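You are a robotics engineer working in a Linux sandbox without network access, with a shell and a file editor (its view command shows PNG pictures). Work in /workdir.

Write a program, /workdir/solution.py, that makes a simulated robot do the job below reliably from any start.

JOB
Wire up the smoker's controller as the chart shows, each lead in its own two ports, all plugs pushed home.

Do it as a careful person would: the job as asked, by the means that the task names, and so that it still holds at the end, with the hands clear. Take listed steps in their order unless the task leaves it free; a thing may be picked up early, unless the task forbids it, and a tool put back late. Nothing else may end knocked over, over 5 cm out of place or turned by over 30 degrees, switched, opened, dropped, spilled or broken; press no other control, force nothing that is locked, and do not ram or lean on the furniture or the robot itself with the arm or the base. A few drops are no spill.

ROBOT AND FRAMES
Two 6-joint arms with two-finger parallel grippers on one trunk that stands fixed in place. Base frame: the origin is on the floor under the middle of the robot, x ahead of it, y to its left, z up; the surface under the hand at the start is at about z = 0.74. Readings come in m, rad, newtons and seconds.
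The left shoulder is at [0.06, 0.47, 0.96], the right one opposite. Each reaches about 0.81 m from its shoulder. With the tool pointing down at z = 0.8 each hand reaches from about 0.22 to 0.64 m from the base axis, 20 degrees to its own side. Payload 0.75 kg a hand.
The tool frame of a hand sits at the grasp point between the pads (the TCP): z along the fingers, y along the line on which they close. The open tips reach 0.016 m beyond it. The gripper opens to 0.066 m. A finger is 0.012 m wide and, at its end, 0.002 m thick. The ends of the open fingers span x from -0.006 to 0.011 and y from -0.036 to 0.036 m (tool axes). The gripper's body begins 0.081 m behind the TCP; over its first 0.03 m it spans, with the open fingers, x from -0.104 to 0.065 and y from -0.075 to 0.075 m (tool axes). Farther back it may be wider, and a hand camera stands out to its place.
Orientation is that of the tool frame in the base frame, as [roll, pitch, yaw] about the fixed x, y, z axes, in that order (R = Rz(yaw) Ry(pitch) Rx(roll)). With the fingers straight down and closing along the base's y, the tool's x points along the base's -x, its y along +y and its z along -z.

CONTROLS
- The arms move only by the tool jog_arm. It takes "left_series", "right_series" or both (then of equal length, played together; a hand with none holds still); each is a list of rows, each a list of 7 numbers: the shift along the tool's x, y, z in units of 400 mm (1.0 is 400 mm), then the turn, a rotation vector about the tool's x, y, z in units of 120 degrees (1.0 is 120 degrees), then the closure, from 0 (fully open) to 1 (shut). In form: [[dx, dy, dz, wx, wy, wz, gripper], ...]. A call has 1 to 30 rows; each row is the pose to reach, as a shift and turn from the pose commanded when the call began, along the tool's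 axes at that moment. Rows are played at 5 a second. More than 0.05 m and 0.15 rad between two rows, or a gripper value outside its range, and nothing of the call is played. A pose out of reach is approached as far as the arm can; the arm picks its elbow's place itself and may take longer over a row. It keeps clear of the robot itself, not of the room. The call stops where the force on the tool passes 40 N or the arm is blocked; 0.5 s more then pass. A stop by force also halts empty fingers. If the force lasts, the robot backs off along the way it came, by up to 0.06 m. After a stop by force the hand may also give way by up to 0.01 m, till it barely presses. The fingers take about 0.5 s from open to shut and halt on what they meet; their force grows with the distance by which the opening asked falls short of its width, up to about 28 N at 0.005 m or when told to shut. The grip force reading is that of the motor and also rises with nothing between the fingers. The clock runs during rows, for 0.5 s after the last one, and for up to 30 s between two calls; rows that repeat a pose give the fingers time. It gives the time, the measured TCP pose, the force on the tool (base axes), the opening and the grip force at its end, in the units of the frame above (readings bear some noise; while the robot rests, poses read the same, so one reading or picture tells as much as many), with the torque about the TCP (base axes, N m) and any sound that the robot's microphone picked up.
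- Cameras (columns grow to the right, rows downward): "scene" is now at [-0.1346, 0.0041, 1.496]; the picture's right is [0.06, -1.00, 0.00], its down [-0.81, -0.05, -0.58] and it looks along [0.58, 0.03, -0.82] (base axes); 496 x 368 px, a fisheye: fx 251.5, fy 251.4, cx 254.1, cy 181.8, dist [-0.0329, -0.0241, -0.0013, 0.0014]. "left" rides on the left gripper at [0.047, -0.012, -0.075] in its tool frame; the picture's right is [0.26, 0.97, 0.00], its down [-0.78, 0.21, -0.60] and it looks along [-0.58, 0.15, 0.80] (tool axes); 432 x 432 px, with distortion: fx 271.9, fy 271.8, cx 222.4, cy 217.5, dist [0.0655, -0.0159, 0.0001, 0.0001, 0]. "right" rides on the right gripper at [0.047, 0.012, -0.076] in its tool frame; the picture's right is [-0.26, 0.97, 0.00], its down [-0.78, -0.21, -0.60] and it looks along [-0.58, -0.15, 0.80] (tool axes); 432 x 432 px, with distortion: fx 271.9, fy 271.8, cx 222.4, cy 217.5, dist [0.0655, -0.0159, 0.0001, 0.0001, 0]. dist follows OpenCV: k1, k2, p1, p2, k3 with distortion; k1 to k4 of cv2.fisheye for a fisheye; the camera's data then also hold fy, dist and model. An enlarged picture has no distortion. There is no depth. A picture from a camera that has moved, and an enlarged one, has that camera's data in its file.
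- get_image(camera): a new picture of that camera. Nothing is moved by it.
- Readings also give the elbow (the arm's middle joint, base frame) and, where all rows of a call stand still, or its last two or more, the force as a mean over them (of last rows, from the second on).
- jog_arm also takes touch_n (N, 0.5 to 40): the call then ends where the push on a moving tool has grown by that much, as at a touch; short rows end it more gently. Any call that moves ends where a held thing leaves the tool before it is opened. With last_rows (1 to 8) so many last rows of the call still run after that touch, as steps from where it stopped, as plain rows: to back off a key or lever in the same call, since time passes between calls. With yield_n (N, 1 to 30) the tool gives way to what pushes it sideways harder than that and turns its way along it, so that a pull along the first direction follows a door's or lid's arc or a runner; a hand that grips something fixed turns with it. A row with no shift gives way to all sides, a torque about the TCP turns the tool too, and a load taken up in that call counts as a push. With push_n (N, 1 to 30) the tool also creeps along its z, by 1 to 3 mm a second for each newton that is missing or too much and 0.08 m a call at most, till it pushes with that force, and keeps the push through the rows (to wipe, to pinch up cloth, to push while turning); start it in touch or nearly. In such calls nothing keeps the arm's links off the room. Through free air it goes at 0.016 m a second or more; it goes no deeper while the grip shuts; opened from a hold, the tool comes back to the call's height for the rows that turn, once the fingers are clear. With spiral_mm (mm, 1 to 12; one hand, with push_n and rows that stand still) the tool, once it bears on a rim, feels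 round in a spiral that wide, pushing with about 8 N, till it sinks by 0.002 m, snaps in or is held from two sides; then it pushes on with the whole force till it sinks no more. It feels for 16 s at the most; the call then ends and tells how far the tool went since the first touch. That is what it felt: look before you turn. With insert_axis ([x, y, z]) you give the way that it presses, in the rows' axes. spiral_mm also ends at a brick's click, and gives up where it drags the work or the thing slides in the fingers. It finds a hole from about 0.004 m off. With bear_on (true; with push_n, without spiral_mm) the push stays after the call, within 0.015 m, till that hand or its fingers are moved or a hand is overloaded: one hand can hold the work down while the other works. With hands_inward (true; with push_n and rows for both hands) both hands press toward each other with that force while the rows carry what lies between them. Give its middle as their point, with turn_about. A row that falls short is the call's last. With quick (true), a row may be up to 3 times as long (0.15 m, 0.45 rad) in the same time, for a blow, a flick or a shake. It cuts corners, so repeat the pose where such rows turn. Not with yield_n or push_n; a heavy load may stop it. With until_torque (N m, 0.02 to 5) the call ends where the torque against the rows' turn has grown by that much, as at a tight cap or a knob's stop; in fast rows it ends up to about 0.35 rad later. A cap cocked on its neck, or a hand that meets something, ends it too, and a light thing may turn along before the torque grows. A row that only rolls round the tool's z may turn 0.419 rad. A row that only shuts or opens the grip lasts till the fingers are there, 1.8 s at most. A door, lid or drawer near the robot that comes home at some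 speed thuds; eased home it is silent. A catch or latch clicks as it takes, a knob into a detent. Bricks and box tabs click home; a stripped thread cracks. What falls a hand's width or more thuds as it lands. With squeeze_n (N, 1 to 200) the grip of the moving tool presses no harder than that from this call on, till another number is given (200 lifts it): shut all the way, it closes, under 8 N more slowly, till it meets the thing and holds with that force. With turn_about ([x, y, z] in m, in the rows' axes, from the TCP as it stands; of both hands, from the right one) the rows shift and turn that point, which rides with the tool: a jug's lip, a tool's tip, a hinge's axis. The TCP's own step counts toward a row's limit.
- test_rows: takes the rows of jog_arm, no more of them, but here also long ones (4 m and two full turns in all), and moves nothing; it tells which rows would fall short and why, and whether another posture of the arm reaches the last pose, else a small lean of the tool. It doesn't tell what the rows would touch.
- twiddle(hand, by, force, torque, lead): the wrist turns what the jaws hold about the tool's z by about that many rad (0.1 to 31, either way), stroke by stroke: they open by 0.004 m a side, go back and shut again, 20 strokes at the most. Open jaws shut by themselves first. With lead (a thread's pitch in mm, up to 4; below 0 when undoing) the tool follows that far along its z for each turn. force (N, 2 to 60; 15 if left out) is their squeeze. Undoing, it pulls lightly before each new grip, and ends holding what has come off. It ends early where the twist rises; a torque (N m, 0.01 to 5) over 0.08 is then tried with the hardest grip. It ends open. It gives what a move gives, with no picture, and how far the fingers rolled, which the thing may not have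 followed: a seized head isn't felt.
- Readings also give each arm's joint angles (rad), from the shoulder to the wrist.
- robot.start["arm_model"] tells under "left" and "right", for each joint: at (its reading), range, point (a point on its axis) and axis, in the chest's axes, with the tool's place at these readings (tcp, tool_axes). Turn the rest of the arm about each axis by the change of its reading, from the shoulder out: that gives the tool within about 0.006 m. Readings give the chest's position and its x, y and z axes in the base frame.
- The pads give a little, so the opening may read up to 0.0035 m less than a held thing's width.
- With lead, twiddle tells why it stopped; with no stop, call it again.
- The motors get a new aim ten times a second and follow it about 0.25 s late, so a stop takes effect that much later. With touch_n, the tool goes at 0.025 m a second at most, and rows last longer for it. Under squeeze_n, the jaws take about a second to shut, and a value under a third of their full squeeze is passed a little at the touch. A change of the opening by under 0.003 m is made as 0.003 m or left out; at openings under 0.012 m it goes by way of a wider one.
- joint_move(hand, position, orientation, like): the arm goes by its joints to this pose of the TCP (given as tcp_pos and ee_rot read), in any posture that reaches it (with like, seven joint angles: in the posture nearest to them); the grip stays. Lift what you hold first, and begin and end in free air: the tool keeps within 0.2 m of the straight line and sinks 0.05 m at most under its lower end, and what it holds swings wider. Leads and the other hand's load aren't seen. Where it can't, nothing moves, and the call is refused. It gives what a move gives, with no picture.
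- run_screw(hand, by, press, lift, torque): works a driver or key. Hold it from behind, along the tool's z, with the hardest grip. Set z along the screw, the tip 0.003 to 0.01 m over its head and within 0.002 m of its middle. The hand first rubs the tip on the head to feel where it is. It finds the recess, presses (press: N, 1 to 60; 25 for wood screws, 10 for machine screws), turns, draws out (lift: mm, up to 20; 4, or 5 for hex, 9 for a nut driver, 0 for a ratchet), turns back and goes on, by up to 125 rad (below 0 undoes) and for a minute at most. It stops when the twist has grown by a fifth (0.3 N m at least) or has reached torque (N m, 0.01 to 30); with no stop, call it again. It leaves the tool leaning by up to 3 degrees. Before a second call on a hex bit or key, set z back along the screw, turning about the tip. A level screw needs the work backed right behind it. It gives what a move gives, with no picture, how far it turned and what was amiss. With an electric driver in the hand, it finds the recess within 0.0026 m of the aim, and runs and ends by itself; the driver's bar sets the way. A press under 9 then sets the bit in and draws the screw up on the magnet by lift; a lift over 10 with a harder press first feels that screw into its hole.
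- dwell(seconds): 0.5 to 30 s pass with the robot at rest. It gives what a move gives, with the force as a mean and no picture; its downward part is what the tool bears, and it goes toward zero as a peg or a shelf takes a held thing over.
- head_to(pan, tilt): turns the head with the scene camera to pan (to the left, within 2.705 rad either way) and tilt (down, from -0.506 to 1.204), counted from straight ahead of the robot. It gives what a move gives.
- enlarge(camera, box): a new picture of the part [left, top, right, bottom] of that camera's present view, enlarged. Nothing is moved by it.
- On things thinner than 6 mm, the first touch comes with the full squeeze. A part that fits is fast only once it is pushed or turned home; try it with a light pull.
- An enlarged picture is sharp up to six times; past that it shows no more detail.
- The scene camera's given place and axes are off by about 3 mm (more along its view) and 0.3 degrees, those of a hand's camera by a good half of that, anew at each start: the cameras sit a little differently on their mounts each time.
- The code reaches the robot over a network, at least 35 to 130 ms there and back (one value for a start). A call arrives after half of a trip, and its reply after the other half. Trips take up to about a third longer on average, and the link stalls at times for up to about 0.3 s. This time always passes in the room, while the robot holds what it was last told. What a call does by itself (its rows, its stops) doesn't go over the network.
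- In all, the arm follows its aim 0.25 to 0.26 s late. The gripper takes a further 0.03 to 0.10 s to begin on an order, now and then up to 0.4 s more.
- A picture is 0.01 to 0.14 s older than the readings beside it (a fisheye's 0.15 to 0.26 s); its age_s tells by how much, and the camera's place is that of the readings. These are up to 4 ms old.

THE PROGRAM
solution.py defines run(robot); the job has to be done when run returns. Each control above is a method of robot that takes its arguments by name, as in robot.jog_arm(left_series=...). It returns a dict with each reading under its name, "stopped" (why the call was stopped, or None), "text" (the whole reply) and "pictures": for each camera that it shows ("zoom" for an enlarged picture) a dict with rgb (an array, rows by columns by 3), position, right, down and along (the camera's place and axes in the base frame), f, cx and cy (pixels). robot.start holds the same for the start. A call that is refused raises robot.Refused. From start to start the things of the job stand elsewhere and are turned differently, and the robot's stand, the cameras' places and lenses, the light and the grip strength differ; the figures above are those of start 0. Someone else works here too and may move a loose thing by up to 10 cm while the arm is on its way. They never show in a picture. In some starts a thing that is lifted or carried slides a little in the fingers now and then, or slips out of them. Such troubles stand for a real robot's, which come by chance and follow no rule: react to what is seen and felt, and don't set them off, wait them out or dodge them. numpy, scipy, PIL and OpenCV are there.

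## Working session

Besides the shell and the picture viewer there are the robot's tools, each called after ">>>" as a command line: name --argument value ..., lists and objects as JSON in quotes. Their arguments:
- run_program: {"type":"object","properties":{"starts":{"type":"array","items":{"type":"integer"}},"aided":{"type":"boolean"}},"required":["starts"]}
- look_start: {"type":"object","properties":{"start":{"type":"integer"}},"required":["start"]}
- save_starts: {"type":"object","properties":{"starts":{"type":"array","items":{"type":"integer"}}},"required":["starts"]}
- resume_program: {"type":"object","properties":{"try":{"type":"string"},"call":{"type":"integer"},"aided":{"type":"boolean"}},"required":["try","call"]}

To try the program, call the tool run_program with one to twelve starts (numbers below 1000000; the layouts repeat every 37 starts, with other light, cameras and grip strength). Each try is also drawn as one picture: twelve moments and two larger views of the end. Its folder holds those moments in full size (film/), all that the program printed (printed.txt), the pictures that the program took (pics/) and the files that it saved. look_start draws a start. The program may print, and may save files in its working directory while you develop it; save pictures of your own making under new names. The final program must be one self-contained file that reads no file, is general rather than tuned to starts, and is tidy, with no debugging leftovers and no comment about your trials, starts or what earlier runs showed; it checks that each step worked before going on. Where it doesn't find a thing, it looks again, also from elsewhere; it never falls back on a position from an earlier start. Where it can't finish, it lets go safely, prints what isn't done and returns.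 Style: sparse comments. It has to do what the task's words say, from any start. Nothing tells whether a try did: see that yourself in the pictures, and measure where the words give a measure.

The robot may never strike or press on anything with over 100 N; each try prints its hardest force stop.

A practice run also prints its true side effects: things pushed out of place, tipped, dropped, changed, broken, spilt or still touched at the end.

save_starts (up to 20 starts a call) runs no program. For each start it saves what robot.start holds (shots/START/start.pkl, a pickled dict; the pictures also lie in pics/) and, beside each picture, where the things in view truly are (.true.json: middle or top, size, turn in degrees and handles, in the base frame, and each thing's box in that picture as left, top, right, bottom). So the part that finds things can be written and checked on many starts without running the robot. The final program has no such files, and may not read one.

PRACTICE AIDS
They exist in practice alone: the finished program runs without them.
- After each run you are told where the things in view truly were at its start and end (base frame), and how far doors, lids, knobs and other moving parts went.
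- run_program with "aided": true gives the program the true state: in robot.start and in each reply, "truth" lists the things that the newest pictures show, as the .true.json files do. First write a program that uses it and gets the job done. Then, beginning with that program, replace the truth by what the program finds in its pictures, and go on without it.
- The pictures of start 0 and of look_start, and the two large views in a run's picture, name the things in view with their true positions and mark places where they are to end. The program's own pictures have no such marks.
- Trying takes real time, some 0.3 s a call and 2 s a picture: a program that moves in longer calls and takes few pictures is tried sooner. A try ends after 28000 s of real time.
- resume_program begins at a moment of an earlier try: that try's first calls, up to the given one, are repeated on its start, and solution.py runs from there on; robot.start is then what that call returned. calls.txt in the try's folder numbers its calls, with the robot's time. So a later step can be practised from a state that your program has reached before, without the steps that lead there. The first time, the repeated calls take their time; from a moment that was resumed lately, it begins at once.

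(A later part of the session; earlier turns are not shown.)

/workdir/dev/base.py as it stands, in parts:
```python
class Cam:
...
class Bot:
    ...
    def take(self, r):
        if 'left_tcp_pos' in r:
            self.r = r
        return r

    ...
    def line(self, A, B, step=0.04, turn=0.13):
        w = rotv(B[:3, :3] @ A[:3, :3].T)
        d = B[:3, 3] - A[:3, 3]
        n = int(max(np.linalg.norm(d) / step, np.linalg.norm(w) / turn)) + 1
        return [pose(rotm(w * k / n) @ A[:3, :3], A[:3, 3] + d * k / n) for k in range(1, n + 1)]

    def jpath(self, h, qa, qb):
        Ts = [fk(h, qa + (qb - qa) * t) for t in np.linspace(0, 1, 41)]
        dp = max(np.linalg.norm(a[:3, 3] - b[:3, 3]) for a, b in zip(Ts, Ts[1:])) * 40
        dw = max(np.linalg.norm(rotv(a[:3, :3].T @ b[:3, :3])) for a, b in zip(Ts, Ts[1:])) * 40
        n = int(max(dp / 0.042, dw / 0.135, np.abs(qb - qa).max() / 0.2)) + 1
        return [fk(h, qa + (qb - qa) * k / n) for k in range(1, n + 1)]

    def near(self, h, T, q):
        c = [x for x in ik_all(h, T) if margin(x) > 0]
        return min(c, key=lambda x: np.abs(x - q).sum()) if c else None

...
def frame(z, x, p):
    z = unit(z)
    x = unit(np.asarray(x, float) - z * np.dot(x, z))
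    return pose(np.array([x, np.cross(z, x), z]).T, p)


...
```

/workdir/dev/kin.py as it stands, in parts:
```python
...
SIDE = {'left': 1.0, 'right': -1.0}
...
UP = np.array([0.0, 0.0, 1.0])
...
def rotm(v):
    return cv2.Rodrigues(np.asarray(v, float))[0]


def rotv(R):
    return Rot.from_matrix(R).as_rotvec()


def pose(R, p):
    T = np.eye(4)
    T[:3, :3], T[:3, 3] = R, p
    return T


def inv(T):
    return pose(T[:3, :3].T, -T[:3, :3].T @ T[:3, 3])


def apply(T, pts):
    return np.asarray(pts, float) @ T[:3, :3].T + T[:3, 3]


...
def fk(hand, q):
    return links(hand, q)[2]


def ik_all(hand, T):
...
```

>>> run_program --starts '[0]'

```text
start 0: the program ran to its end; ended at 142 s after 114 calls; force stops 0; side effects: none; picture: runs/005_start0/film.png
truly, at the start (base frame, m): red lead middle [0.466, 0.259, 0.748]; red plug middle [0.433, 0.097, 0.747], turned 165.0 degrees; orange lead middle [0.439, -0.231, 0.743]; orange plug middle [0.442, -0.065, 0.747], turned 9.0 degrees; orange plug middle [0.435, -0.396, 0.747], turned 2.0 degrees; purple lead middle [0.316, 0.189, 0.743]; purple plug middle [0.335, 0.354, 0.747], turned 3.0 degrees; purple plug middle [0.296, 0.025, 0.747], turned -4.0 degrees; yellow lead middle [0.413, 0.101, 0.743]; yellow plug middle [0.432, 0.268, 0.747], turned 3.0 degrees; yellow plug middle [0.395, -0.066, 0.747], turned -3.0 degrees; green lead middle [0.316, -0.326, 0.745]; green plug middle [0.294, -0.158, 0.747], turned 5.0 degrees; green plug middle [0.33, -0.495, 0.747], turned -177.0 degrees; blue lead middle [0.321, -0.226, 0.75]; blue plug middle [0.327, -0.059, 0.747], turned -4.0 degrees
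truly, at the end (base frame, m): red lead middle [0.466, 0.259, 0.748]; red plug middle [0.512, 0.419, 0.747], turned -13.0 degrees; red plug middle [0.433, 0.097, 0.747], turned 165.0 degrees; orange lead middle [0.439, -0.231, 0.743]; orange plug middle [0.435, -0.396, 0.747], turned 2.0 degrees; purple lead middle [0.316, 0.189, 0.743]; yellow lead middle [0.413, 0.101, 0.743]; yellow plug middle [0.432, 0.268, 0.747], turned 3.0 degrees; green lead middle [0.316, -0.326, 0.745]; green plug middle [0.33, -0.495, 0.747], turned -177.0 degrees; blue lead middle [0.321, -0.226, 0.75]; blue plug middle [0.324, -0.393, 0.748], turned -167.0 degrees
452 -1.229]
left 6 None [0.0019 0.0006 0.001 ] [-0.004 -0.006 -0.006] [ 0.911  0.604  1.497  2.222 -1.049 -1.311]
left 7 None [ 0.0005  0.0056 -0.0009] [0.009 0.009 0.006] [ 0.672  0.44   1.325 -0.002  1.391  0.677]
left 8 None [-0.0004 -0.0031  0.0006] [ 0.009 -0.004 -0.005] [0.63  0.726 0.902 0.134 1.414 2.18 ]
left 9 None [-0.0001 -0.0001 -0.0196] [ 0.018  0.032 -0.004] [0.449 0.677 1.237 0.731 1.052 1.709]
left 10 None [ 0.0024  0.0034 -0.0013] [ 0.006 -0.002  0.005] [0.62  0.665 1.269 0.592 0.693 2.18 ]
left 11 None [-0.0043  0.0031  0.0065] [-0.005 -0.    -0.001] [ 0.733  0.419  1.567  2.662 -0.543  0.721]
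left 12 None [-0.0013 -0.0031  0.0002] [-0.002 -0.002 -0.009] [ 0.497  0.546  1.257  2.986 -1.424  2.087]
left 13 None [ 0.0008  0.001  -0.001 ] [-0.013  0.007  0.004] [ 0.656  0.707  1.119  2.548 -1.665  2.105]
left 14 None [-0.0005  0.0015 -0.0164] [0.024 0.018 0.017] [ 0.745  0.646  1.293  2.405 -1.302  1.778]
right 0 None [-0.0029 -0.0036  0.0005] [-0.008 -0.002 -0.001] [ 0.557  0.197  1.838 -0.028  0.759  0.049]
right 1 None [-0.0014 -0.0032 -0.001 ] [-0.01   0.006 -0.003] [ 0.653  0.349  1.74   0.033  0.541 -0.07 ]
right 2 None [0.0004 0.0044 0.0077] [ 0.01  -0.012  0.018] [ 0.654  0.459  1.737  0.621  0.183 -0.719]
right 3 None [ 0.0005 -0.0002 -0.0177] [-0.011  0.026 -0.   ] [ 0.689  0.375  1.97   1.897 -0.489 -1.403]
right 4 None [0.0001 0.0016 0.0026] [ 0.004 -0.002 -0.005] [ 0.438  0.239  2.126  1.442 -0.065 -1.374]
right 5 None [ 0.0007 -0.0029  0.012 ] [ 0.008 -0.02  -0.013] [ 0.506  0.454  1.73   1.054  0.485 -1.468]
right 6 None [0.0014 0.0003 0.001 ] [ 0.001 -0.007  0.02 ] [ 0.827  0.473  1.735  2.14  -0.923 -1.262]
right 7 None [ 0.0025 -0.0025  0.0052] [-0.004 -0.006 -0.012] [ 0.571  0.318  1.494 -0.005  1.33   0.583]
right 8 None [-0.0044 -0.0009 -0.004 ] [-0.007  0.017  0.012] [0.527 0.578 1.182 0.161 1.316 2.051]
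right 9 None [ 0.0007  0.0001 -0.0133] [-0.016  0.021  0.001] [0.34  0.586 1.381 0.754 1.073 1.576]
right 10 None [ 0.001  -0.0024 -0.006 ] [-0.001  0.005  0.006] [0.515 0.571 1.461 0.728 0.686 1.953]
right 11 None [-0.0063 -0.0022  0.0076] [0.004 0.002 0.001] [ 0.63   0.302  1.747  2.721 -0.445  0.604]
right 12 None [ 0.0012  0.0014 -0.0002] [ 0.002 -0.002  0.013] [ 0.38   0.461  1.4    2.974 -1.346  1.981]
right 13 None [ 0.0004 -0.0007 -0.0007] [ 0.011  0.005 -0.009] [ 0.562  0.581  1.344  2.517 -1.532  2.093]
right 14 None [ 0.     -0.0013 -0.0163] [-0.021  0.023 -0.014] [ 0.649  0.52   1.513  2.37  -1.168  1.773]
```

```bash
cd /workdir; cat runs/005*/printed.txt; python3 dev/mont.py 005 1-999 6 260
```

```text
left 0 None [-0.0023  0.0094 -0.0039] [0.008 0.004 0.007] [ 0.665  0.3    1.7   -0.075  0.806  0.19 ]
left 1 None [ 0.0012  0.0013 -0.0003] [0.01  0.006 0.006] [ 0.757  0.471  1.536 -0.061  0.623  0.103]
left 2 None [ 0.0023 -0.0031  0.0061] [ 0.    -0.007 -0.003] [ 0.757  0.571  1.536  0.079  0.244 -0.101]
left 3 None [-0.0009  0.0032 -0.0015] [0.011 0.012 0.011] [ 0.803  0.436  1.799  2.058 -0.618 -1.504]
left 4 None [ 0.0007 -0.0048 -0.0121] [0.005 0.011 0.005] [ 0.592  0.351  1.998  1.778 -0.176 -1.604]
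left 5 None [0.0016 0.0012 0.0162] [-0.014 -0.024  0.008] [ 0.618  0.541  1.564  0.902  0.452 -1.229]
left 6 None [0.0019 0.0006 0.001 ] [-0.004 -0.006 -0.006] [ 0.911  0.604  1.497  2.222 -1.049 -1.311]
left 7 None [ 0.0005  0.0056 -0.0009] [0.009 0.009 0.006] [ 0.672  0.44   1.325 -0.002  1.391  0.677]
left 8 None [-0.0004 -0.0031  0.0006] [ 0.009 -0.004 -0.005] [0.63  0.726 0.902 0.134 1.414 2.18 ]
left 9 None [-0.0001 -0.0001 -0.0196] [ 0.018  0.032 -0.004] [0.449 0.677 1.237 0.731 1.052 1.709]
left 10 None [ 0.0024  0.0034 -0.0013] [ 0.006 -0.002  0.005] [0.62  0.665 1.269 0.592 0.693 2.18 ]
left 11 None [-0.0043  0.0031  0.0065] [-0.005 -0.    -0.001] [ 0.733  0.419  1.567  2.662 -0.543  0.721]
left 12 None [-0.0013 -0.0031  0.0002] [-0.002 -0.002 -0.009] [ 0.497  0.546  1.257  2.986 -1.424  2.087]
left 13 None [ 0.0008  0.001  -0.001 ] [-0.013  0.007  0.004] [ 0.656  0.707  1.119  2.548 -1.665  2.105]
left 14 None [-0.0005  0.0015 -0.0164] [0.024 0.018 0.017] [ 0.745  0.646  1.293  2.405 -1.302  1.778]
right 0 None [-0.0029 -0.0036  0.0005] [-0.008 -0.002 -0.001] [ 0.557  0.197  1.838 -0.028  0.759  0.049]
right 1 None [-0.0014 -0.0032 -0.001 ] [-0.01   0.006 -0.003] [ 0.653  0.349  1.74   0.033  0.541 -0.07 ]
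right 2 None [0.0004 0.0044 0.0077] [ 0.01  -0.012  0.018] [ 0.654  0.459  1.737  0.621  0.183 -0.719]
right 3 None [ 0.0005 -0.0002 -0.0177] [-0.011  0.026 -0.   ] [ 0.689  0.375  1.97   1.897 -0.489 -1.403]
right 4 None [0.0001 0.0016 0.0026] [ 0.004 -0.002 -0.005] [ 0.438  0.239  2.126  1.442 -0.065 -1.374]
right 5 None [ 0.0007 -0.0029  0.012 ] [ 0.008 -0.02  -0.013] [ 0.506  0.454  1.73   1.054  0.485 -1.468]
right 6 None [0.0014 0.0003 0.001 ] [ 0.001 -0.007  0.02 ] [ 0.827  0.473  1.735  2.14  -0.923 -1.262]
right 7 None [ 0.0025 -0.0025  0.0052] [-0.004 -0.006 -0.012] [ 0.571  0.318  1.494 -0.005  1.33   0.583]
right 8 None [-0.0044 -0.0009 -0.004 ] [-0.007  0.017  0.012] [0.527 0.578 1.182 0.161 1.316 2.051]
right 9 None [ 0.0007  0.0001 -0.0133] [-0.016  0.021  0.001] [0.34  0.586 1.381 0.754 1.073 1.576]
right 10 None [ 0.001  -0.0024 -0.006 ] [-0.001  0.005  0.006] [0.515 0.571 1.461 0.728 0.686 1.953]
right 11 None [-0.0063 -0.0022  0.0076] [0.004 0.002 0.001] [ 0.63   0.302  1.747  2.721 -0.445  0.604]
right 12 None [ 0.0012  0.0014 -0.0002] [ 0.002 -0.002  0.013] [ 0.38   0.461  1.4    2.974 -1.346  1.981]
right 13 None [ 0.0004 -0.0007 -0.0007] [ 0.011  0.005 -0.009] [ 0.562  0.581  1.344  2.517 -1.532  2.093]
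right 14 None [ 0.     -0.0013 -0.0163] [-0.021  0.023 -0.014] [ 0.649  0.52   1.513  2.37  -1.168  1.773]
```

View /workdir/pics/m.png

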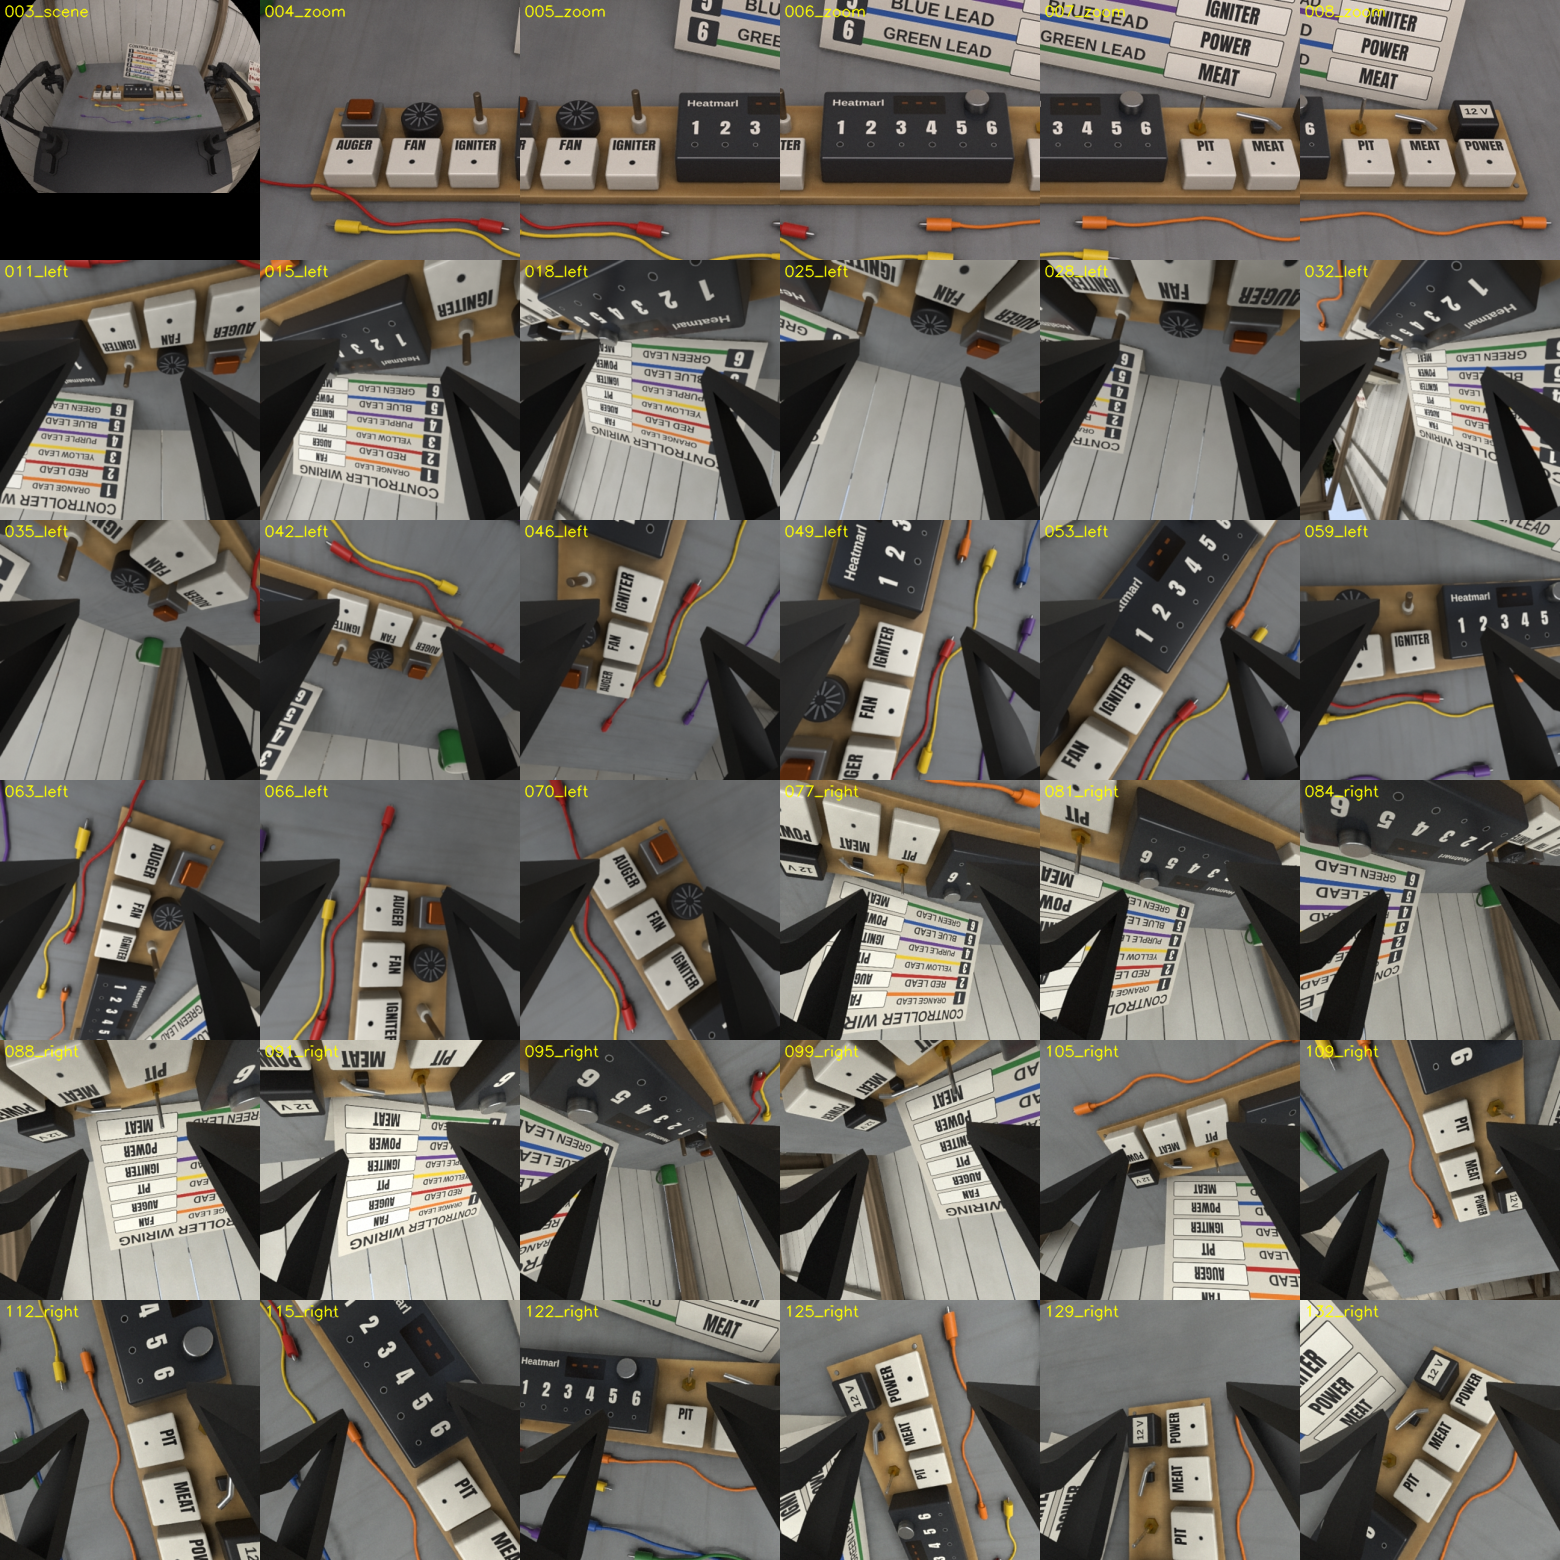

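```bash
cd /workdir/dev; cat >> base.py <<'EOF'


def project(c, pts, T=None):
    p = apply(inv(c.T if T is None else T), np.reshape(pts, (-1, 3)))
    z = np.maximum(p[:, 2:], 1e-4)
    xy = p[:, :2] / z
    r2 = (xy ** 2).sum(1, keepdims=True)
    if c.fish:
        r = np.sqrt(r2) + 1e-12
        t = np.arctan(r)
        xy = xy * t * (1 + sum(k * t ** (2 * i + 2) for i, k in enumerate(c.dist))) / r
    else:
        r2 = np.minimum(r2, 2.0)
        xy = xy * (1 + c.dist[0] * r2 + c.dist[1] * r2 ** 2)
    return (xy * [c.K[0, 0], c.K[1, 1]] + c.K[:2, 2]).reshape(np.shape(pts)[:-1] + (2,))


def rays(c, uv, T=None):
    uv = np.reshape(uv, (-1, 1, 2)).astype(float)
    xy = (cv2.fisheye.undistortPoints if c.fish else cv2.undistortPoints)(uv, c.K, c.dist).reshape(-1, 2)
    d = np.c_[xy, np.ones(len(xy))] @ (c.T if T is None else T)[:3, :3].T
    return d / np.linalg.norm(d, axis=1, keepdims=True)


def on_plane(c, uv, z, T=None):
    o = (c.T if T is None else T)[:3, 3]
    d = rays(c, uv, T)
    return o + d * ((z - o[2]) / d[:, 2:])


def sample(c, pts, T=None, img=None):
    uv = project(c, pts, T).astype(np.float32)
    img = c.rgb if img is None else img
    ok = (uv[..., 0] >= 0) & (uv[..., 1] >= 0) & (uv[..., 0] <= img.shape[1] - 1) & (uv[..., 1] <= img.shape[0] - 1)
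    return cv2.remap(img, uv[..., 0], uv[..., 1], cv2.INTER_LINEAR), ok
EOF
cat > t.py <<'EOF'
exec(open('kin.py').read()); exec(open('base.py').read())
import pickle
L=pickle.load(open('../runs/005_start0/log.pkl','rb'))
s=4000
outs=[]
for y0 in (0.29,0.01):
    X,Y=np.meshgrid(np.arange(0.66,0.46,-1/s),np.arange(y0,y0-0.37,-1/s),indexing='ij')
    P=np.dstack([X,Y,X*0+0.79])
    acc=np.zeros(X.shape+(3,)); w=np.zeros(X.shape)
    for e in L:
        if e['tag']=='board':
            im,ok=sample(Cam(e['pic']),P); acc+=im*ok[...,None]; w+=ok
    im=(acc/np.maximum(w,1)[...,None]).astype(np.uint8)[...,::-1].copy()
    for x in np.arange(0.64,0.46,-0.02):
        v=int((0.66-x)*s); cv2.line(im,(0,v),(im.shape[1],v),(0,160,0),1); cv2.putText(im,'%d'%round(x*1000),(2,v-2),0,0.4,(0,0,255))
    for y in np.arange(y0-0.01,y0-0.37,-0.02):
        u=int((y0-y)*s); cv2.line(im,(u,0),(u,im.shape[0]),(0,160,0),1); cv2.putText(im,'%d'%round(y*1000),(u+2,12),0,0.4,(0,0,255))
    outs.append(im)
cv2.imwrite('../pics/m.png',np.vstack(outs))
EOF
python3 t.py
```

```text
(no output)
```

View /workdir/pics/m.png

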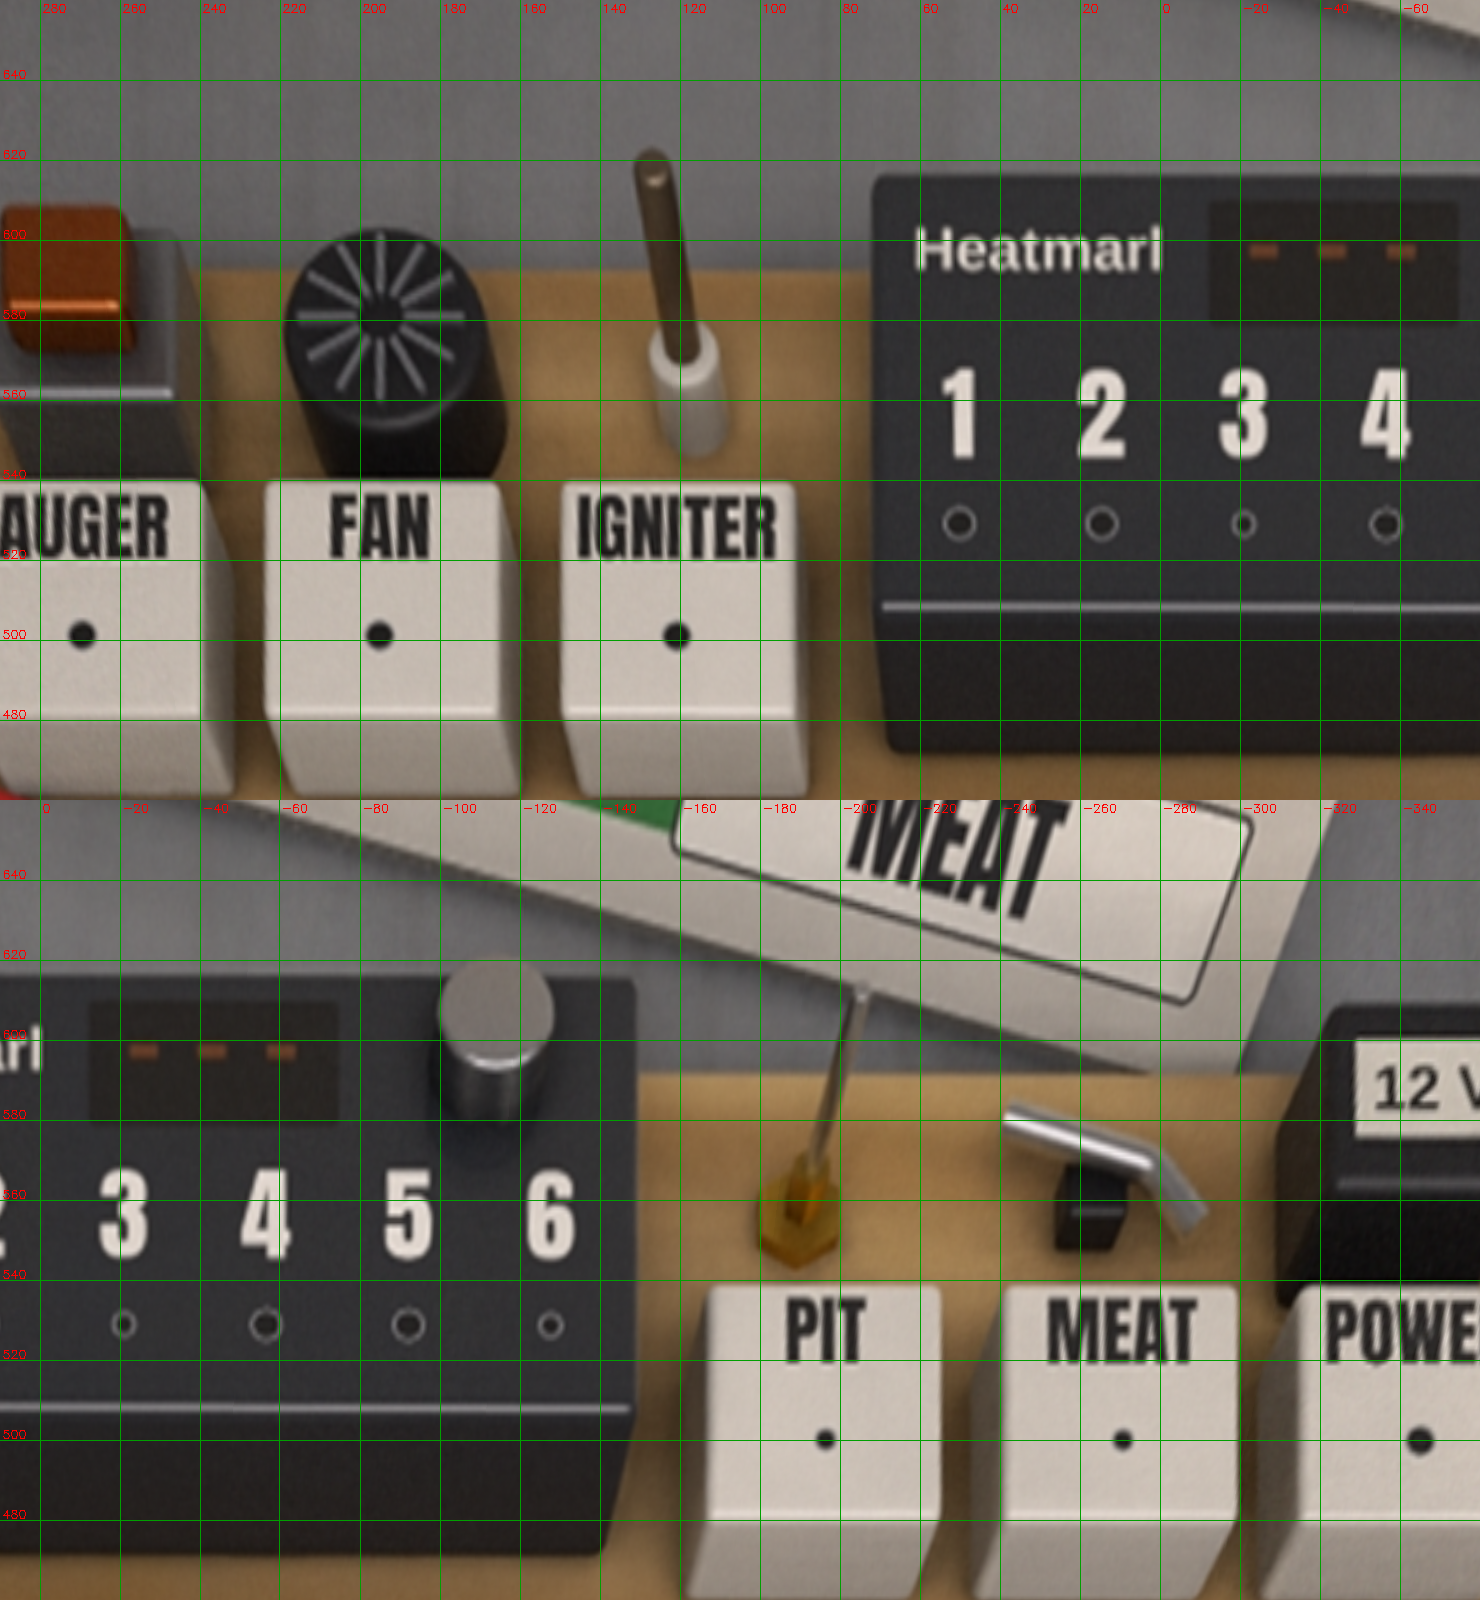

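```bash
cd /workdir/dev; cat > ba.py <<'EOF'
exec(open('kin.py').read()); exec(open('base.py').read())
import pickle
from scipy.optimize import least_squares
L=pickle.load(open('../runs/005_start0/log.pkl','rb'))
s=2000; X0,Y0=0.68,0.36
X,Y=np.meshgrid(np.arange(X0,0.42,-1/s),np.arange(Y0,-0.44,-1/s),indexing='ij')
P=np.dstack([X,Y,X*0+0.785])
acc=np.zeros(X.shape+(3,)); w=np.zeros(X.shape)
for e in L:
    if e['tag']=='board':
        im,ok=sample(Cam(e['pic']),P); acc+=im*ok[...,None]; w+=ok; S=Cam(e['pic'])
ref=cv2.cvtColor((acc/np.maximum(w,1)[...,None]).astype(np.uint8),cv2.COLOR_RGB2GRAY)
def world(uv): return np.c_[X0-uv[:,1]/s,Y0-uv[:,0]/s,np.full(len(uv),0.785)]
def lift(p,z):
    o=S.T[:3,3]; return o+(p-o)*((z-o[2])/(p[:,2]-o[2]))[:,None]
top=np.zeros(ref.shape,np.uint8)
top[(X>0.515)&(X<0.617)&(Y<0.07)&(Y>-0.148)]=1
top[(X>0.585)&(Y<-0.09)]=0
top[(X>0.485)&(X<0.545)&((Y>0.088)&(Y<0.305)|(Y<-0.165)&(Y>-0.38))]=2
sift=cv2.SIFT_create(contrastThreshold=0.02)
k0,d0=sift.detectAndCompute(ref,(top>0).astype(np.uint8)); p0=np.array([k.pt for k in k0]); kind=top[p0[:,1].astype(int),p0[:,0].astype(int)]
obs=[]
for e in L:
    if not e['tag'].startswith('view'): continue
    c=Cam(e['pic']); T=c.T.copy(); best=None
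    for it in range(4):
        im,ok=sample(c,P,T); ok&=apply(inv(T),P)[...,2]>0.01
        g=cv2.cvtColor(im,cv2.COLOR_RGB2GRAY)*ok
        k1,d1=sift.detectAndCompute(g,ok.astype(np.uint8))
        if d1 is None or len(d1)<5: break
        p1=np.array([k.pt for k in k1])
        D=np.linalg.norm(d0[:,None]-d1[None],axis=2)+1e4*(np.linalg.norm(p0[:,None]-p1[None],axis=2)>(130 if it==0 else 15))
        j=D.argmin(1); i=np.where((D.min(1)<280)&(D.argmin(0)[j]==np.arange(len(j))))[0]
        if len(i)<6: break
        uv=project(c,world(p1[j[i]]),T); W=lift(world(p0[i]),np.where(kind[i]==1,0.795,0.785))
        okk,rv,tv,inl=cv2.solvePnPRansac(W,uv,c.K,c.dist,reprojectionError=2.0,iterationsCount=2000,flags=cv2.SOLVEPNP_AP3P)
        if not okk or len(inl)<6: break
        inl=inl.ravel()
        f=lambda x: np.r_[(project(c,W[inl],T@pose(rotm(x[:3]),x[3:]))-uv[inl]).ravel(),x[:3]/0.1,x[3:]/0.02]
        x=least_squares(f,np.zeros(6),loss='soft_l1').x; T=T@pose(rotm(x[:3]),x[3:]); best=(i[inl],uv[inl])
    if best is not None and len(best[0])>=10: obs.append((e,c,T,*best))
    print(e['cam'],e['tag'],None if best is None else len(best[0]))
def res(x):
    out=[]
    for n,(e,c,T,i,uv) in enumerate(obs):
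        y=x[1+6*n:7+6*n]; W=lift(world(p0[i]),np.where(kind[i]==1,0.785+x[0],0.785))
        out.append((project(c,W,T@pose(rotm(y[:3]),y[3:]))-uv).ravel())
    return np.concatenate(out)
x=least_squares(res,np.r_[0.01,np.zeros(6*len(obs))],loss='soft_l1',f_scale=0.5).x
print('dz',x[0],np.std(res(x)))
out=[]
for n,(e,c,T,i,uv) in enumerate(obs):
    y=x[1+6*n:7+6*n]; T=T@pose(rotm(y[:3]),y[3:]); h=e['cam']; r=e['r']
    Tt=pose(Rot.from_euler('xyz',r[h+'_ee_rot']).as_matrix(), r[h+'_tcp_pos'])
    Ttrue=T@inv(c.T)@Tt; q=np.delete(r[h+'_joint angles'],2)
    qt=min(ik_all(h,Ttrue),key=lambda a:np.abs(a-q).sum())
    print(h,e['tag'],len(i),'dp',np.round((Ttrue-Tt)[:3,3]*1000,1),'dR',np.round(np.degrees(rotv(Ttrue[:3,:3]@Tt[:3,:3].T)),1),'q',np.round(q,2),'dq',np.round(np.degrees(qt-q),1))
    out.append((h,q,Tt,Ttrue,len(i)))
pickle.dump(out,open('cal5.pkl','wb'))
EOF
python3 ba.py
```

```text
left view0 88
left view1 62
left view2 26
left view3 66
left view4 95
left view5 65
left view6 41
left view7 61
left view8 85
left view9 95
left view10 71
left view11 45
left view12 73
left view13 63
left view14 100
right view0 84
right view1 28
right view2 8
right view3 73
right view4 65
right view5 29
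right view6 54
right view7 73
right view8 82
right view9 56
right view10 37
right view11 23
right view12 110
right view13 101
right view14 114
dz 0.013993952033378745 0.302080283471697
left view0 88 dp [-0.8  0.7  2.6] dR [-1.2 -0.6  2. ] q [ 0.67  0.3   1.7  -0.08  0.8   0.19] dq [ 0.1 -1.   1.3 -0.3 -1.3  2.5]
left view1 62 dp [ 1.2 -2.7  3.3] dR [-0.3  0.5  3. ] q [ 0.76  0.47  1.53 -0.05  0.62  0.1 ] dq [ 0.6  0.2 -1.2 -2.1  1.3  5.1]
left view2 26 dp [-2.5 18.  22.6] dR [-4.6  7.1 -2.4] q [ 0.76  0.57  1.54  0.08  0.23 -0.11] dq [ -4.6  -3.6   1.   29.2   8.3 -26.6]
left view3 66 dp [-0.5  1.2  2.7] dR [-1.9  0.1  1.6] q [ 0.8   0.44  1.8   2.05 -0.62 -1.5 ] dq [-0.2 -0.7  0.4  0.5  0.2  2. ]
left view4 95 dp [0.1 1.4 3.1] dR [-1.6  0.3  1.7] q [ 0.59  0.35  2.    1.83 -0.17 -1.67] dq [-0.1 -0.6  0.4 -1.2  0.1  3.4]
left view5 65 dp [3.5 2.7 0.9] dR [-1.2  1.   1.6] q [ 0.62  0.54  1.56  0.9   0.46 -1.23] dq [-0.5 -0.1  0.3  2.1 -0.1 -0.2]
left view6 41 dp [-1.8  0.6  2.5] dR [-1.8 -0.6  1.7] q [ 0.91  0.6   1.5   2.22 -1.05 -1.31] dq [ 0.  -0.7  0.5  0.3 -0.   2.4]
left view7 61 dp [-6.1  0.  -0.9] dR [-0.5 -2.5  2.2] q [ 0.67  0.44  1.32 -0.    1.39  0.68] dq [ 0.9 -2.7  4.4 -1.3 -4.   3.6]
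left view8 85 dp [-2.  -0.   3.5] dR [-0.7 -0.2  2.1] q [0.63 0.73 0.9  0.14 1.41 2.18] dq [ 0.  -1.4  2.   0.2 -1.4  2.1]
left view9 95 dp [-0.9  1.4  3.5] dR [-0.4  0.7  1.7] q [0.45 0.68 1.24 0.74 1.05 1.7 ] dq [-0.2 -0.9  1.2  0.5 -0.5  1.3]
left view10 71 dp [-2.2  0.2  3.7] dR [-0.9  0.3  1.5] q [0.62 0.66 1.27 0.59 0.69 2.18] dq [ 0.2 -1.1  1.5  0.6 -1.3  1. ]
left view11 45 dp [11.  12.5  1.4] dR [-6.5  5.   1.2] q [ 0.74  0.42  1.56  2.66 -0.54  0.72] dq [ -4.6  -0.4  -0.4  16.6   1.4 -12. ]
left view12 73 dp [-0.2  0.7  2.4] dR [-0.4 -0.8  2.1] q [ 0.5   0.55  1.25  2.99 -1.42  2.09] dq [-0.1 -0.8  0.7  0.2  0.5  2.1]
left view13 63 dp [3.8 0.1 2.9] dR [-0.6  0.1  1.7] q [ 0.66  0.71  1.12  2.54 -1.67  2.1 ] dq [-0.6  1.  -2.6  0.7 -1.6  0. ]
left view14 100 dp [ 1.  -0.5  2.8] dR [-1.4 -0.5  1.7] q [ 0.75  0.65  1.29  2.4  -1.3   1.78] dq [-0.2 -0.2 -0.6  0.8 -0.4  1.2]
right view0 84 dp [-4.4 10.5  4.4] dR [-1.1 -3.4 -1.4] q [ 0.56  0.2   1.83 -0.03  0.76  0.06] dq [ 3.4 -1.   1.2 -6.7 -1.9  8.4]
right view1 28 dp [-8.3 10.5 -1.5] dR [ 0.3 -4.3 -0.8] q [ 0.65  0.35  1.74  0.03  0.54 -0.07] dq [ 3.1 -0.9  3.3 -9.2 -5.6 10.5]
right view3 73 dp [-10.7  11.3   6.6] dR [-1.2 -3.1 -0.8] q [ 0.69  0.37  1.97  1.9  -0.49 -1.4 ] dq [ 3.8 -0.3  0.9 -4.9 -4.7  7. ]
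right view4 65 dp [-10.7  10.    3.5] dR [-1.4 -0.6 -0.8] q [ 0.44  0.24  2.13  1.44 -0.06 -1.37] dq [ 3.2 -1.2  1.   8.1 -3.8 -6.4]
right view5 29 dp [-9.8  4.4 -9.2] dR [-2.7 -0.5 -1.5] q [ 0.51  0.46  1.73  1.05  0.49 -1.47] dq [ 2.5 -0.6  1.8 -4.5 -4.2  5.3]
right view6 54 dp [-8.2 11.4 10.6] dR [-1.4 -4.6 -1.2] q [ 0.83  0.48  1.73  2.14 -0.93 -1.26] dq [ 3.3  0.3 -0.2 -4.3 -4.4  6. ]
right view7 73 dp [-5.1  5.2  1.8] dR [-2.2 -6.  -2.4] q [ 0.57  0.32  1.49 -0.01  1.33  0.58] dq [ 3.3 -2.7  4.  -5.7 -4.6  7.4]
right view8 82 dp [ 0.5 10.5 -0.4] dR [-3.6 -3.7 -3.5] q [0.53 0.58 1.17 0.16 1.32 2.06] dq [ 3.  -0.1 -0.1 -5.7 -1.8  7.4]
right view9 56 dp [-7.1  7.3 -7.1] dR [-4.8 -0.4 -2.5] q [0.34 0.58 1.38 0.76 1.07 1.57] dq [ 2.8 -1.3  1.6 -5.6 -3.5  6.8]
right view10 37 dp [-7.5 10.  -5.1] dR [-3.3 -1.  -2. ] q [0.52 0.57 1.46 0.73 0.68 1.96] dq [ 2.9 -0.4  0.5 -7.6 -3.1  8.5]
right view11 23 dp [-17.1  -8.1   0.2] dR [ 3.  -2.1 -0.2] q [ 0.63  0.3   1.74  2.72 -0.44  0.6 ] dq [ 0.2 -4.   7.4 -6.1  6.2  8. ]
right view12 110 dp [-12.9  -2.2   7. ] dR [-6.1 -1.6 -3.1] q [ 0.38  0.46  1.4   2.98 -1.35  1.98] dq [ 2.8 -1.6  2.2 -5.7 -1.9  7.3]
right view13 101 dp [-8.1  4.7 16.2] dR [-5.4 -5.4 -2.4] q [ 0.56  0.58  1.34  2.51 -1.53  2.09] dq [ 2.9 -0.7  0.8 -5.2 -3.5  7. ]
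right view14 114 dp [-4.4  6.5 16.1] dR [-3.4 -4.  -1.9] q [ 0.65  0.52  1.52  2.37 -1.17  1.77] dq [ 2.6  0.1 -1.  -4.2 -4.6  4.8]
```

```bash
cd /workdir/dev; cat > t.py <<'EOF'
exec(open('kin.py').read()); exec(open('base.py').read())
import pickle
from scipy.optimize import least_squares
D=[d for d in pickle.load(open('cal5.pkl','rb')) if d[4]>=45 and not (d[0]=='left' and d[4]==45)]
def res(x,show=False):
    out=[]
    for h,q,Tt,Tr,n in D:
        k=0 if h=='left' else 1
        q=min(ik_all(h,Tt),key=lambda a:np.abs(a-q).sum())
        T=fk(h,q+x[6*k:6*k+6]); T=T@pose(np.eye(3),x[12+3*k:15+3*k]); T[:3,3]+=x[18:21]
        dp=(Tr-T)[:3,3]; dr=rotv(Tr[:3,:3]@T[:3,:3].T)
        if show: print(h,n,np.round(dp*1000,1),np.round(np.degrees(dr),1))
        out+=[dp/0.001,dr/0.01]
    return np.concatenate(out+[x[12:18]/0.0015,x[18:21]/0.005])
x=least_squares(res,np.zeros(21),loss='soft_l1').x
res(x,True); print(np.round(np.degrees(x[:12]),2),np.round(x[12:]*1000,1))
EOF
python3 t.py
```

```text
left 88 [-1.1 -0.2 -0.8] [-0.2 -0.5  0. ]
left 62 [ 1.  -3.6  0.2] [0.9 0.2 1.1]
left 66 [0.6 0.3 0.4] [-0.1  0.3 -0. ]
left 95 [-0.5 -0.4  0.2] [-0.   0.2  0.1]
left 65 [ 1.9  1.1 -2.1] [-0.2  0.1  0. ]
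left 61 [-5.1 -0.8 -3.8] [ 0.  -2.2  0.1]
left 85 [0.1 0.3 0.8] [-0.2 -0.2  0.1]
left 95 [0.1 0.6 0.1] [-0.1 -0.  -0.1]
left 71 [-1.1  0.5 -0.2] [-0.  -0.5 -0.2]
left 73 [-1.3 -0.5 -0.1] [ 0.  -0.2  0. ]
left 63 [ 3.8 -0.5  1.1] [0.  1.5 0. ]
left 100 [1.  0.1 0.5] [-0.1  0.6 -0. ]
right 84 [-0.6 -0.1  0.1] [-0.6  0.1 -0.4]
right 73 [-0.   0.3 -0.2] [-0.7 -0.2 -0.5]
right 65 [ 0.5 -0.5  2. ] [-0.7  0.4 -0.5]
right 54 [ 1.   0.5 -1.1] [-0.6  0.4 -0.5]
right 73 [-5.6 -2.1 -0.4] [ 0.4 -1.   0.3]
right 82 [ 0.4  0.4 -0.6] [-0.4  0.1 -0.2]
right 56 [ 0.  -0.6  0.4] [-0.2 -0.7 -0.1]
right 110 [-0.9  0.6  0.4] [-0.1 -0.9 -0.1]
right 101 [-0.7  0.9 -0.5] [-0.2 -0.2 -0.2]
right 114 [2.3 0.6 0.7] [-0.5  0.9 -0.2]
[-0.15  0.57 -1.09  0.18 -0.06  1.91  2.26  0.12  0.24 -5.3  -2.68  6.34] [ 0.7  1.4 -0.5  2.3  0.2 -2.  -4.5  2.1  1.5]
```

```bash
cd /workdir/dev; cat > tl.py <<'EOF'

def tool_lean(p, az, tilt, cam_down=True):
    hdir = np.array([np.cos(az), np.sin(az), 0])
    z = hdir * np.sin(tilt) - UP * np.cos(tilt)
    x = -hdir * np.cos(tilt) - UP * np.sin(tilt)
    return frame(z, x if cam_down else -x, p)
EOF
cat > e3.py <<'EOF'

def run(robot):
    import pickle
    b = Bot(robot)
    d = np.radians
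    cmd = {h: b.T(h) for h in SIDE}
    out = []
    def send(paths, tag):
        args = {}
        n = max(len(p) for p in paths.values())
        for h, p in paths.items():
            p = (list(p) + [p[-1]] * n)[:n]
            rel = [inv(cmd[h]) @ T for T in p]
            args[h + '_series'] = [[*map(float, D[:3, 3] / 0.4), *map(float, rotv(D[:3, :3]) / 2.0944), 0.0] for D in rel]
            cmd[h] = p[-1]
        r = b.take(robot.jog_arm(**args))
        out.append((tag, dict(cmd), {k: v for k, v in r.items() if k != 'pictures'}))
    for P, az, tilt, down in (([0.42, 0.15, 0.90], -20, 48, True), ([0.33, 0.2, 0.88], -90, 40, False)):
        q0 = {h: b.near(h, tool_lean([P[0], P[1] * SIDE[h], P[2]], SIDE[h] * d(az), d(tilt), down), b.q(h)) for h in SIDE}
        send({h: b.jpath(h, b.near(h, cmd[h], b.q(h)), q0[h]) for h in SIDE}, 'go')
        for k in range(2):
            send({h: [cmd[h]] for h in SIDE}, 'hold')
        seq = list(np.arange(1, 9)) + list(np.arange(7, -9, -1)) + list(np.arange(-7, 1))
        for k in seq:
            send({h: [fk(h, q0[h] + 0.004 * k)] * 2 for h in SIDE}, k)
        for rep in range(2):
            send({h: [fk(h, q0[h] + (-1) ** rep * a) for a in (0.03, 0.03, -0.02, -0.02, 0.012, 0.012, -0.007, -0.007, 0.004, 0.004, 0, 0)] for h in SIDE}, 'dither')
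    pickle.dump(out, open('out.pkl', 'wb'))
EOF
cat kin.py base.py tl.py e3.py > ../solution.py
```

```text
(no output)
```

>>> run_program --starts '[0,1]'

```text
start 0: the program crashed; ended at 39 s after 37 calls; force stops 0; side effects: none; picture: runs/006_start0/film.png
truly, at the start (base frame, m): red lead middle [0.466, 0.259, 0.748]; red plug middle [0.433, 0.097, 0.747], turned 165.0 degrees; orange lead middle [0.439, -0.231, 0.743]; orange plug middle [0.442, -0.065, 0.747], turned 9.0 degrees; orange plug middle [0.435, -0.396, 0.747], turned 2.0 degrees; purple lead middle [0.316, 0.189, 0.743]; purple plug middle [0.335, 0.354, 0.747], turned 3.0 degrees; purple plug middle [0.296, 0.025, 0.747], turned -4.0 degrees; yellow lead middle [0.413, 0.101, 0.743]; yellow plug middle [0.432, 0.268, 0.747], turned 3.0 degrees; yellow plug middle [0.395, -0.066, 0.747], turned -3.0 degrees; green lead middle [0.316, -0.326, 0.745]; green plug middle [0.294, -0.158, 0.747], turned 5.0 degrees; green plug middle [0.33, -0.495, 0.747], turned -177.0 degrees; blue lead middle [0.321, -0.226, 0.75]; blue plug middle [0.327, -0.059, 0.747], turned -4.0 degrees
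truly, at the end (base frame, m): red lead middle [0.466, 0.259, 0.748]; red plug middle [0.433, 0.097, 0.747], turned 165.0 degrees; orange lead middle [0.439, -0.231, 0.743]; purple lead middle [0.316, 0.189, 0.743]; purple plug middle [0.335, 0.354, 0.747], turned 3.0 degrees; purple plug middle [0.296, 0.025, 0.747], turned -4.0 degrees; yellow lead middle [0.413, 0.101, 0.743]; yellow plug middle [0.432, 0.268, 0.747], turned 3.0 degrees; yellow plug middle [0.395, -0.066, 0.747], turned -3.0 degrees; green lead middle [0.316, -0.326, 0.745]; green plug middle [0.294, -0.158, 0.747], turned 5.0 degrees; blue lead middle [0.321, -0.226, 0.75]; blue plug middle [0.327, -0.059, 0.747], turned -4.0 degrees; wiring chart middle [0.78, -0.143, 0.873], turned -107.0 degrees
Traceback (most recent call last):
  File "solution.py", line 246, in run
    send({h: [fk(h, q0[h] + (-1) ** rep * a) for a in (0.03, 0.03, -0.02, -0.02, 0.012, 0.012, -0.007, -0.007, 0.004, 0.004, 0, 0)] for h in SIDE}, 'dither')
    ~~~~^^^^^^^^^^^^^^^^^^^^^^^^^^^^^^^^^^^^^^^^^^^^^^^^^^^^^^^^^^^^^^^^^^^^^^^^^^^^^^^^^^^^^^^^^^^^^^^^^^^^^^^^^^^^^^^^^^^^^^^^^^^^^^^^^^^^^^^^^^^^^^^^^^^^^
  File "solution.py", line 235, in send
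    r = b.take(robot.jog_arm(**args))
               ~~~~~~~~~~~~~^^^^^^^^
Refused: row 3 steps farther than a row can; nothing moved

start 1: the program crashed; ended at 39 s after 37 calls; force stops 0; side effects: none; picture: runs/006_start1/film.png
truly, at the start (base frame, m): red lead middle [0.454, 0.293, 0.743]; red plug middle [0.472, 0.459, 0.747], turned 1.0 degrees; red plug middle [0.466, 0.128, 0.747], turned 2.0 degrees; orange lead middle [0.413, -0.256, 0.743]; orange plug middle [0.441, -0.093, 0.747], turned 1.0 degrees; orange plug middle [0.378, -0.417, 0.747], turned -2.0 degrees; purple lead middle [0.333, 0.245, 0.743]; purple plug middle [0.352, 0.41, 0.747], turned 3.0 degrees; purple plug middle [0.314, 0.081, 0.747], turned -3.0 degrees; yellow lead middle [0.369, 0.176, 0.743]; yellow plug middle [0.409, 0.339, 0.747], turned -4.0 degrees; yellow plug middle [0.328, 0.013, 0.747], turned -11.0 degrees; green lead middle [0.3, -0.257, 0.743]; green plug middle [0.284, -0.09, 0.747], turned 9.0 degrees; green plug middle [0.315, -0.425, 0.747], turned 12.0 degrees; blue lead middle [0.42, -0.226, 0.744]
truly, at the end (base frame, m): red lead middle [0.454, 0.293, 0.743]; red plug middle [0.472, 0.459, 0.747], turned 1.0 degrees; red plug middle [0.466, 0.128, 0.747], turned 2.0 degrees; orange lead middle [0.413, -0.256, 0.743]; purple lead middle [0.333, 0.245, 0.743]; purple plug middle [0.352, 0.41, 0.747], turned 3.0 degrees; purple plug middle [0.314, 0.081, 0.747], turned -3.0 degrees; yellow lead middle [0.369, 0.176, 0.743]; yellow plug middle [0.409, 0.339, 0.747], turned -4.0 degrees; yellow plug middle [0.328, 0.013, 0.747], turned -11.0 degrees; green lead middle [0.3, -0.257, 0.743]; green plug middle [0.284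, -0.09, 0.747], turned 9.0 degrees; blue lead middle [0.42, -0.226, 0.744]; blue plug middle [0.373, -0.067, 0.747], turned -164.0 degrees; wiring chart middle [0.795, 0.018, 0.873], turned -109.0 degrees
Traceback (most recent call last):
  File "solution.py", line 246, in run
    send({h: [fk(h, q0[h] + (-1) ** rep * a) for a in (0.03, 0.03, -0.02, -0.02, 0.012, 0.012, -0.007, -0.007, 0.004, 0.004, 0, 0)] for h in SIDE}, 'dither')
    ~~~~^^^^^^^^^^^^^^^^^^^^^^^^^^^^^^^^^^^^^^^^^^^^^^^^^^^^^^^^^^^^^^^^^^^^^^^^^^^^^^^^^^^^^^^^^^^^^^^^^^^^^^^^^^^^^^^^^^^^^^^^^^^^^^^^^^^^^^^^^^^^^^^^^^^^^
  File "solution.py", line 235, in send
    r = b.take(robot.jog_arm(**args))
               ~~~~~~~~~~~~~^^^^^^^^
Refused: row 3 steps farther than a row can; nothing moved
```

```bash
cd /workdir/dev; ls ../runs; cat > t.py <<'EOF'
exec(open('kin.py').read()); exec(open('base.py').read())
import pickle,glob
np.set_printoptions(linewidth=200,suppress=True)
for f in sorted(glob.glob('../runs/00[67]*/out.pkl'))[:1]:
  for tag,cmd,r in pickle.load(open(f,'rb')):
    s=str(tag).rjust(6)
    for h in SIDE:
        q=np.delete(r[h+'_joint angles'],2)
        T=pose(Rot.from_euler('xyz',r[h+'_ee_rot']).as_matrix(), r[h+'_tcp_pos'])
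        qc=min(ik_all(h,cmd[h]),key=lambda a:np.abs(a-q).sum())
        s+=' | '+' '.join('%4d'%round(v) for v in (qc-q)*1000)+' : '+' '.join('%5.1f'%v for v in (cmd[h]-T)[:3,3]*1000)+' F '+' '.join('%5.1f'%v for v in r[h+'_force'])
    print(s)
EOF
python3 t.py
```

```text
002_start1
003_start0
004_start0
005_start0
006_start0
006_start1
```

```bash
cd /workdir/dev; sed -i 's/(0.03, 0.03, -0.02, -0.02, 0.012/(0.022, 0.022, 0.003, -0.016, -0.016, 0.0, 0.012/' e3.py; cat kin.py base.py tl.py e3.py > ../solution.py
```

```text
(no output)
```

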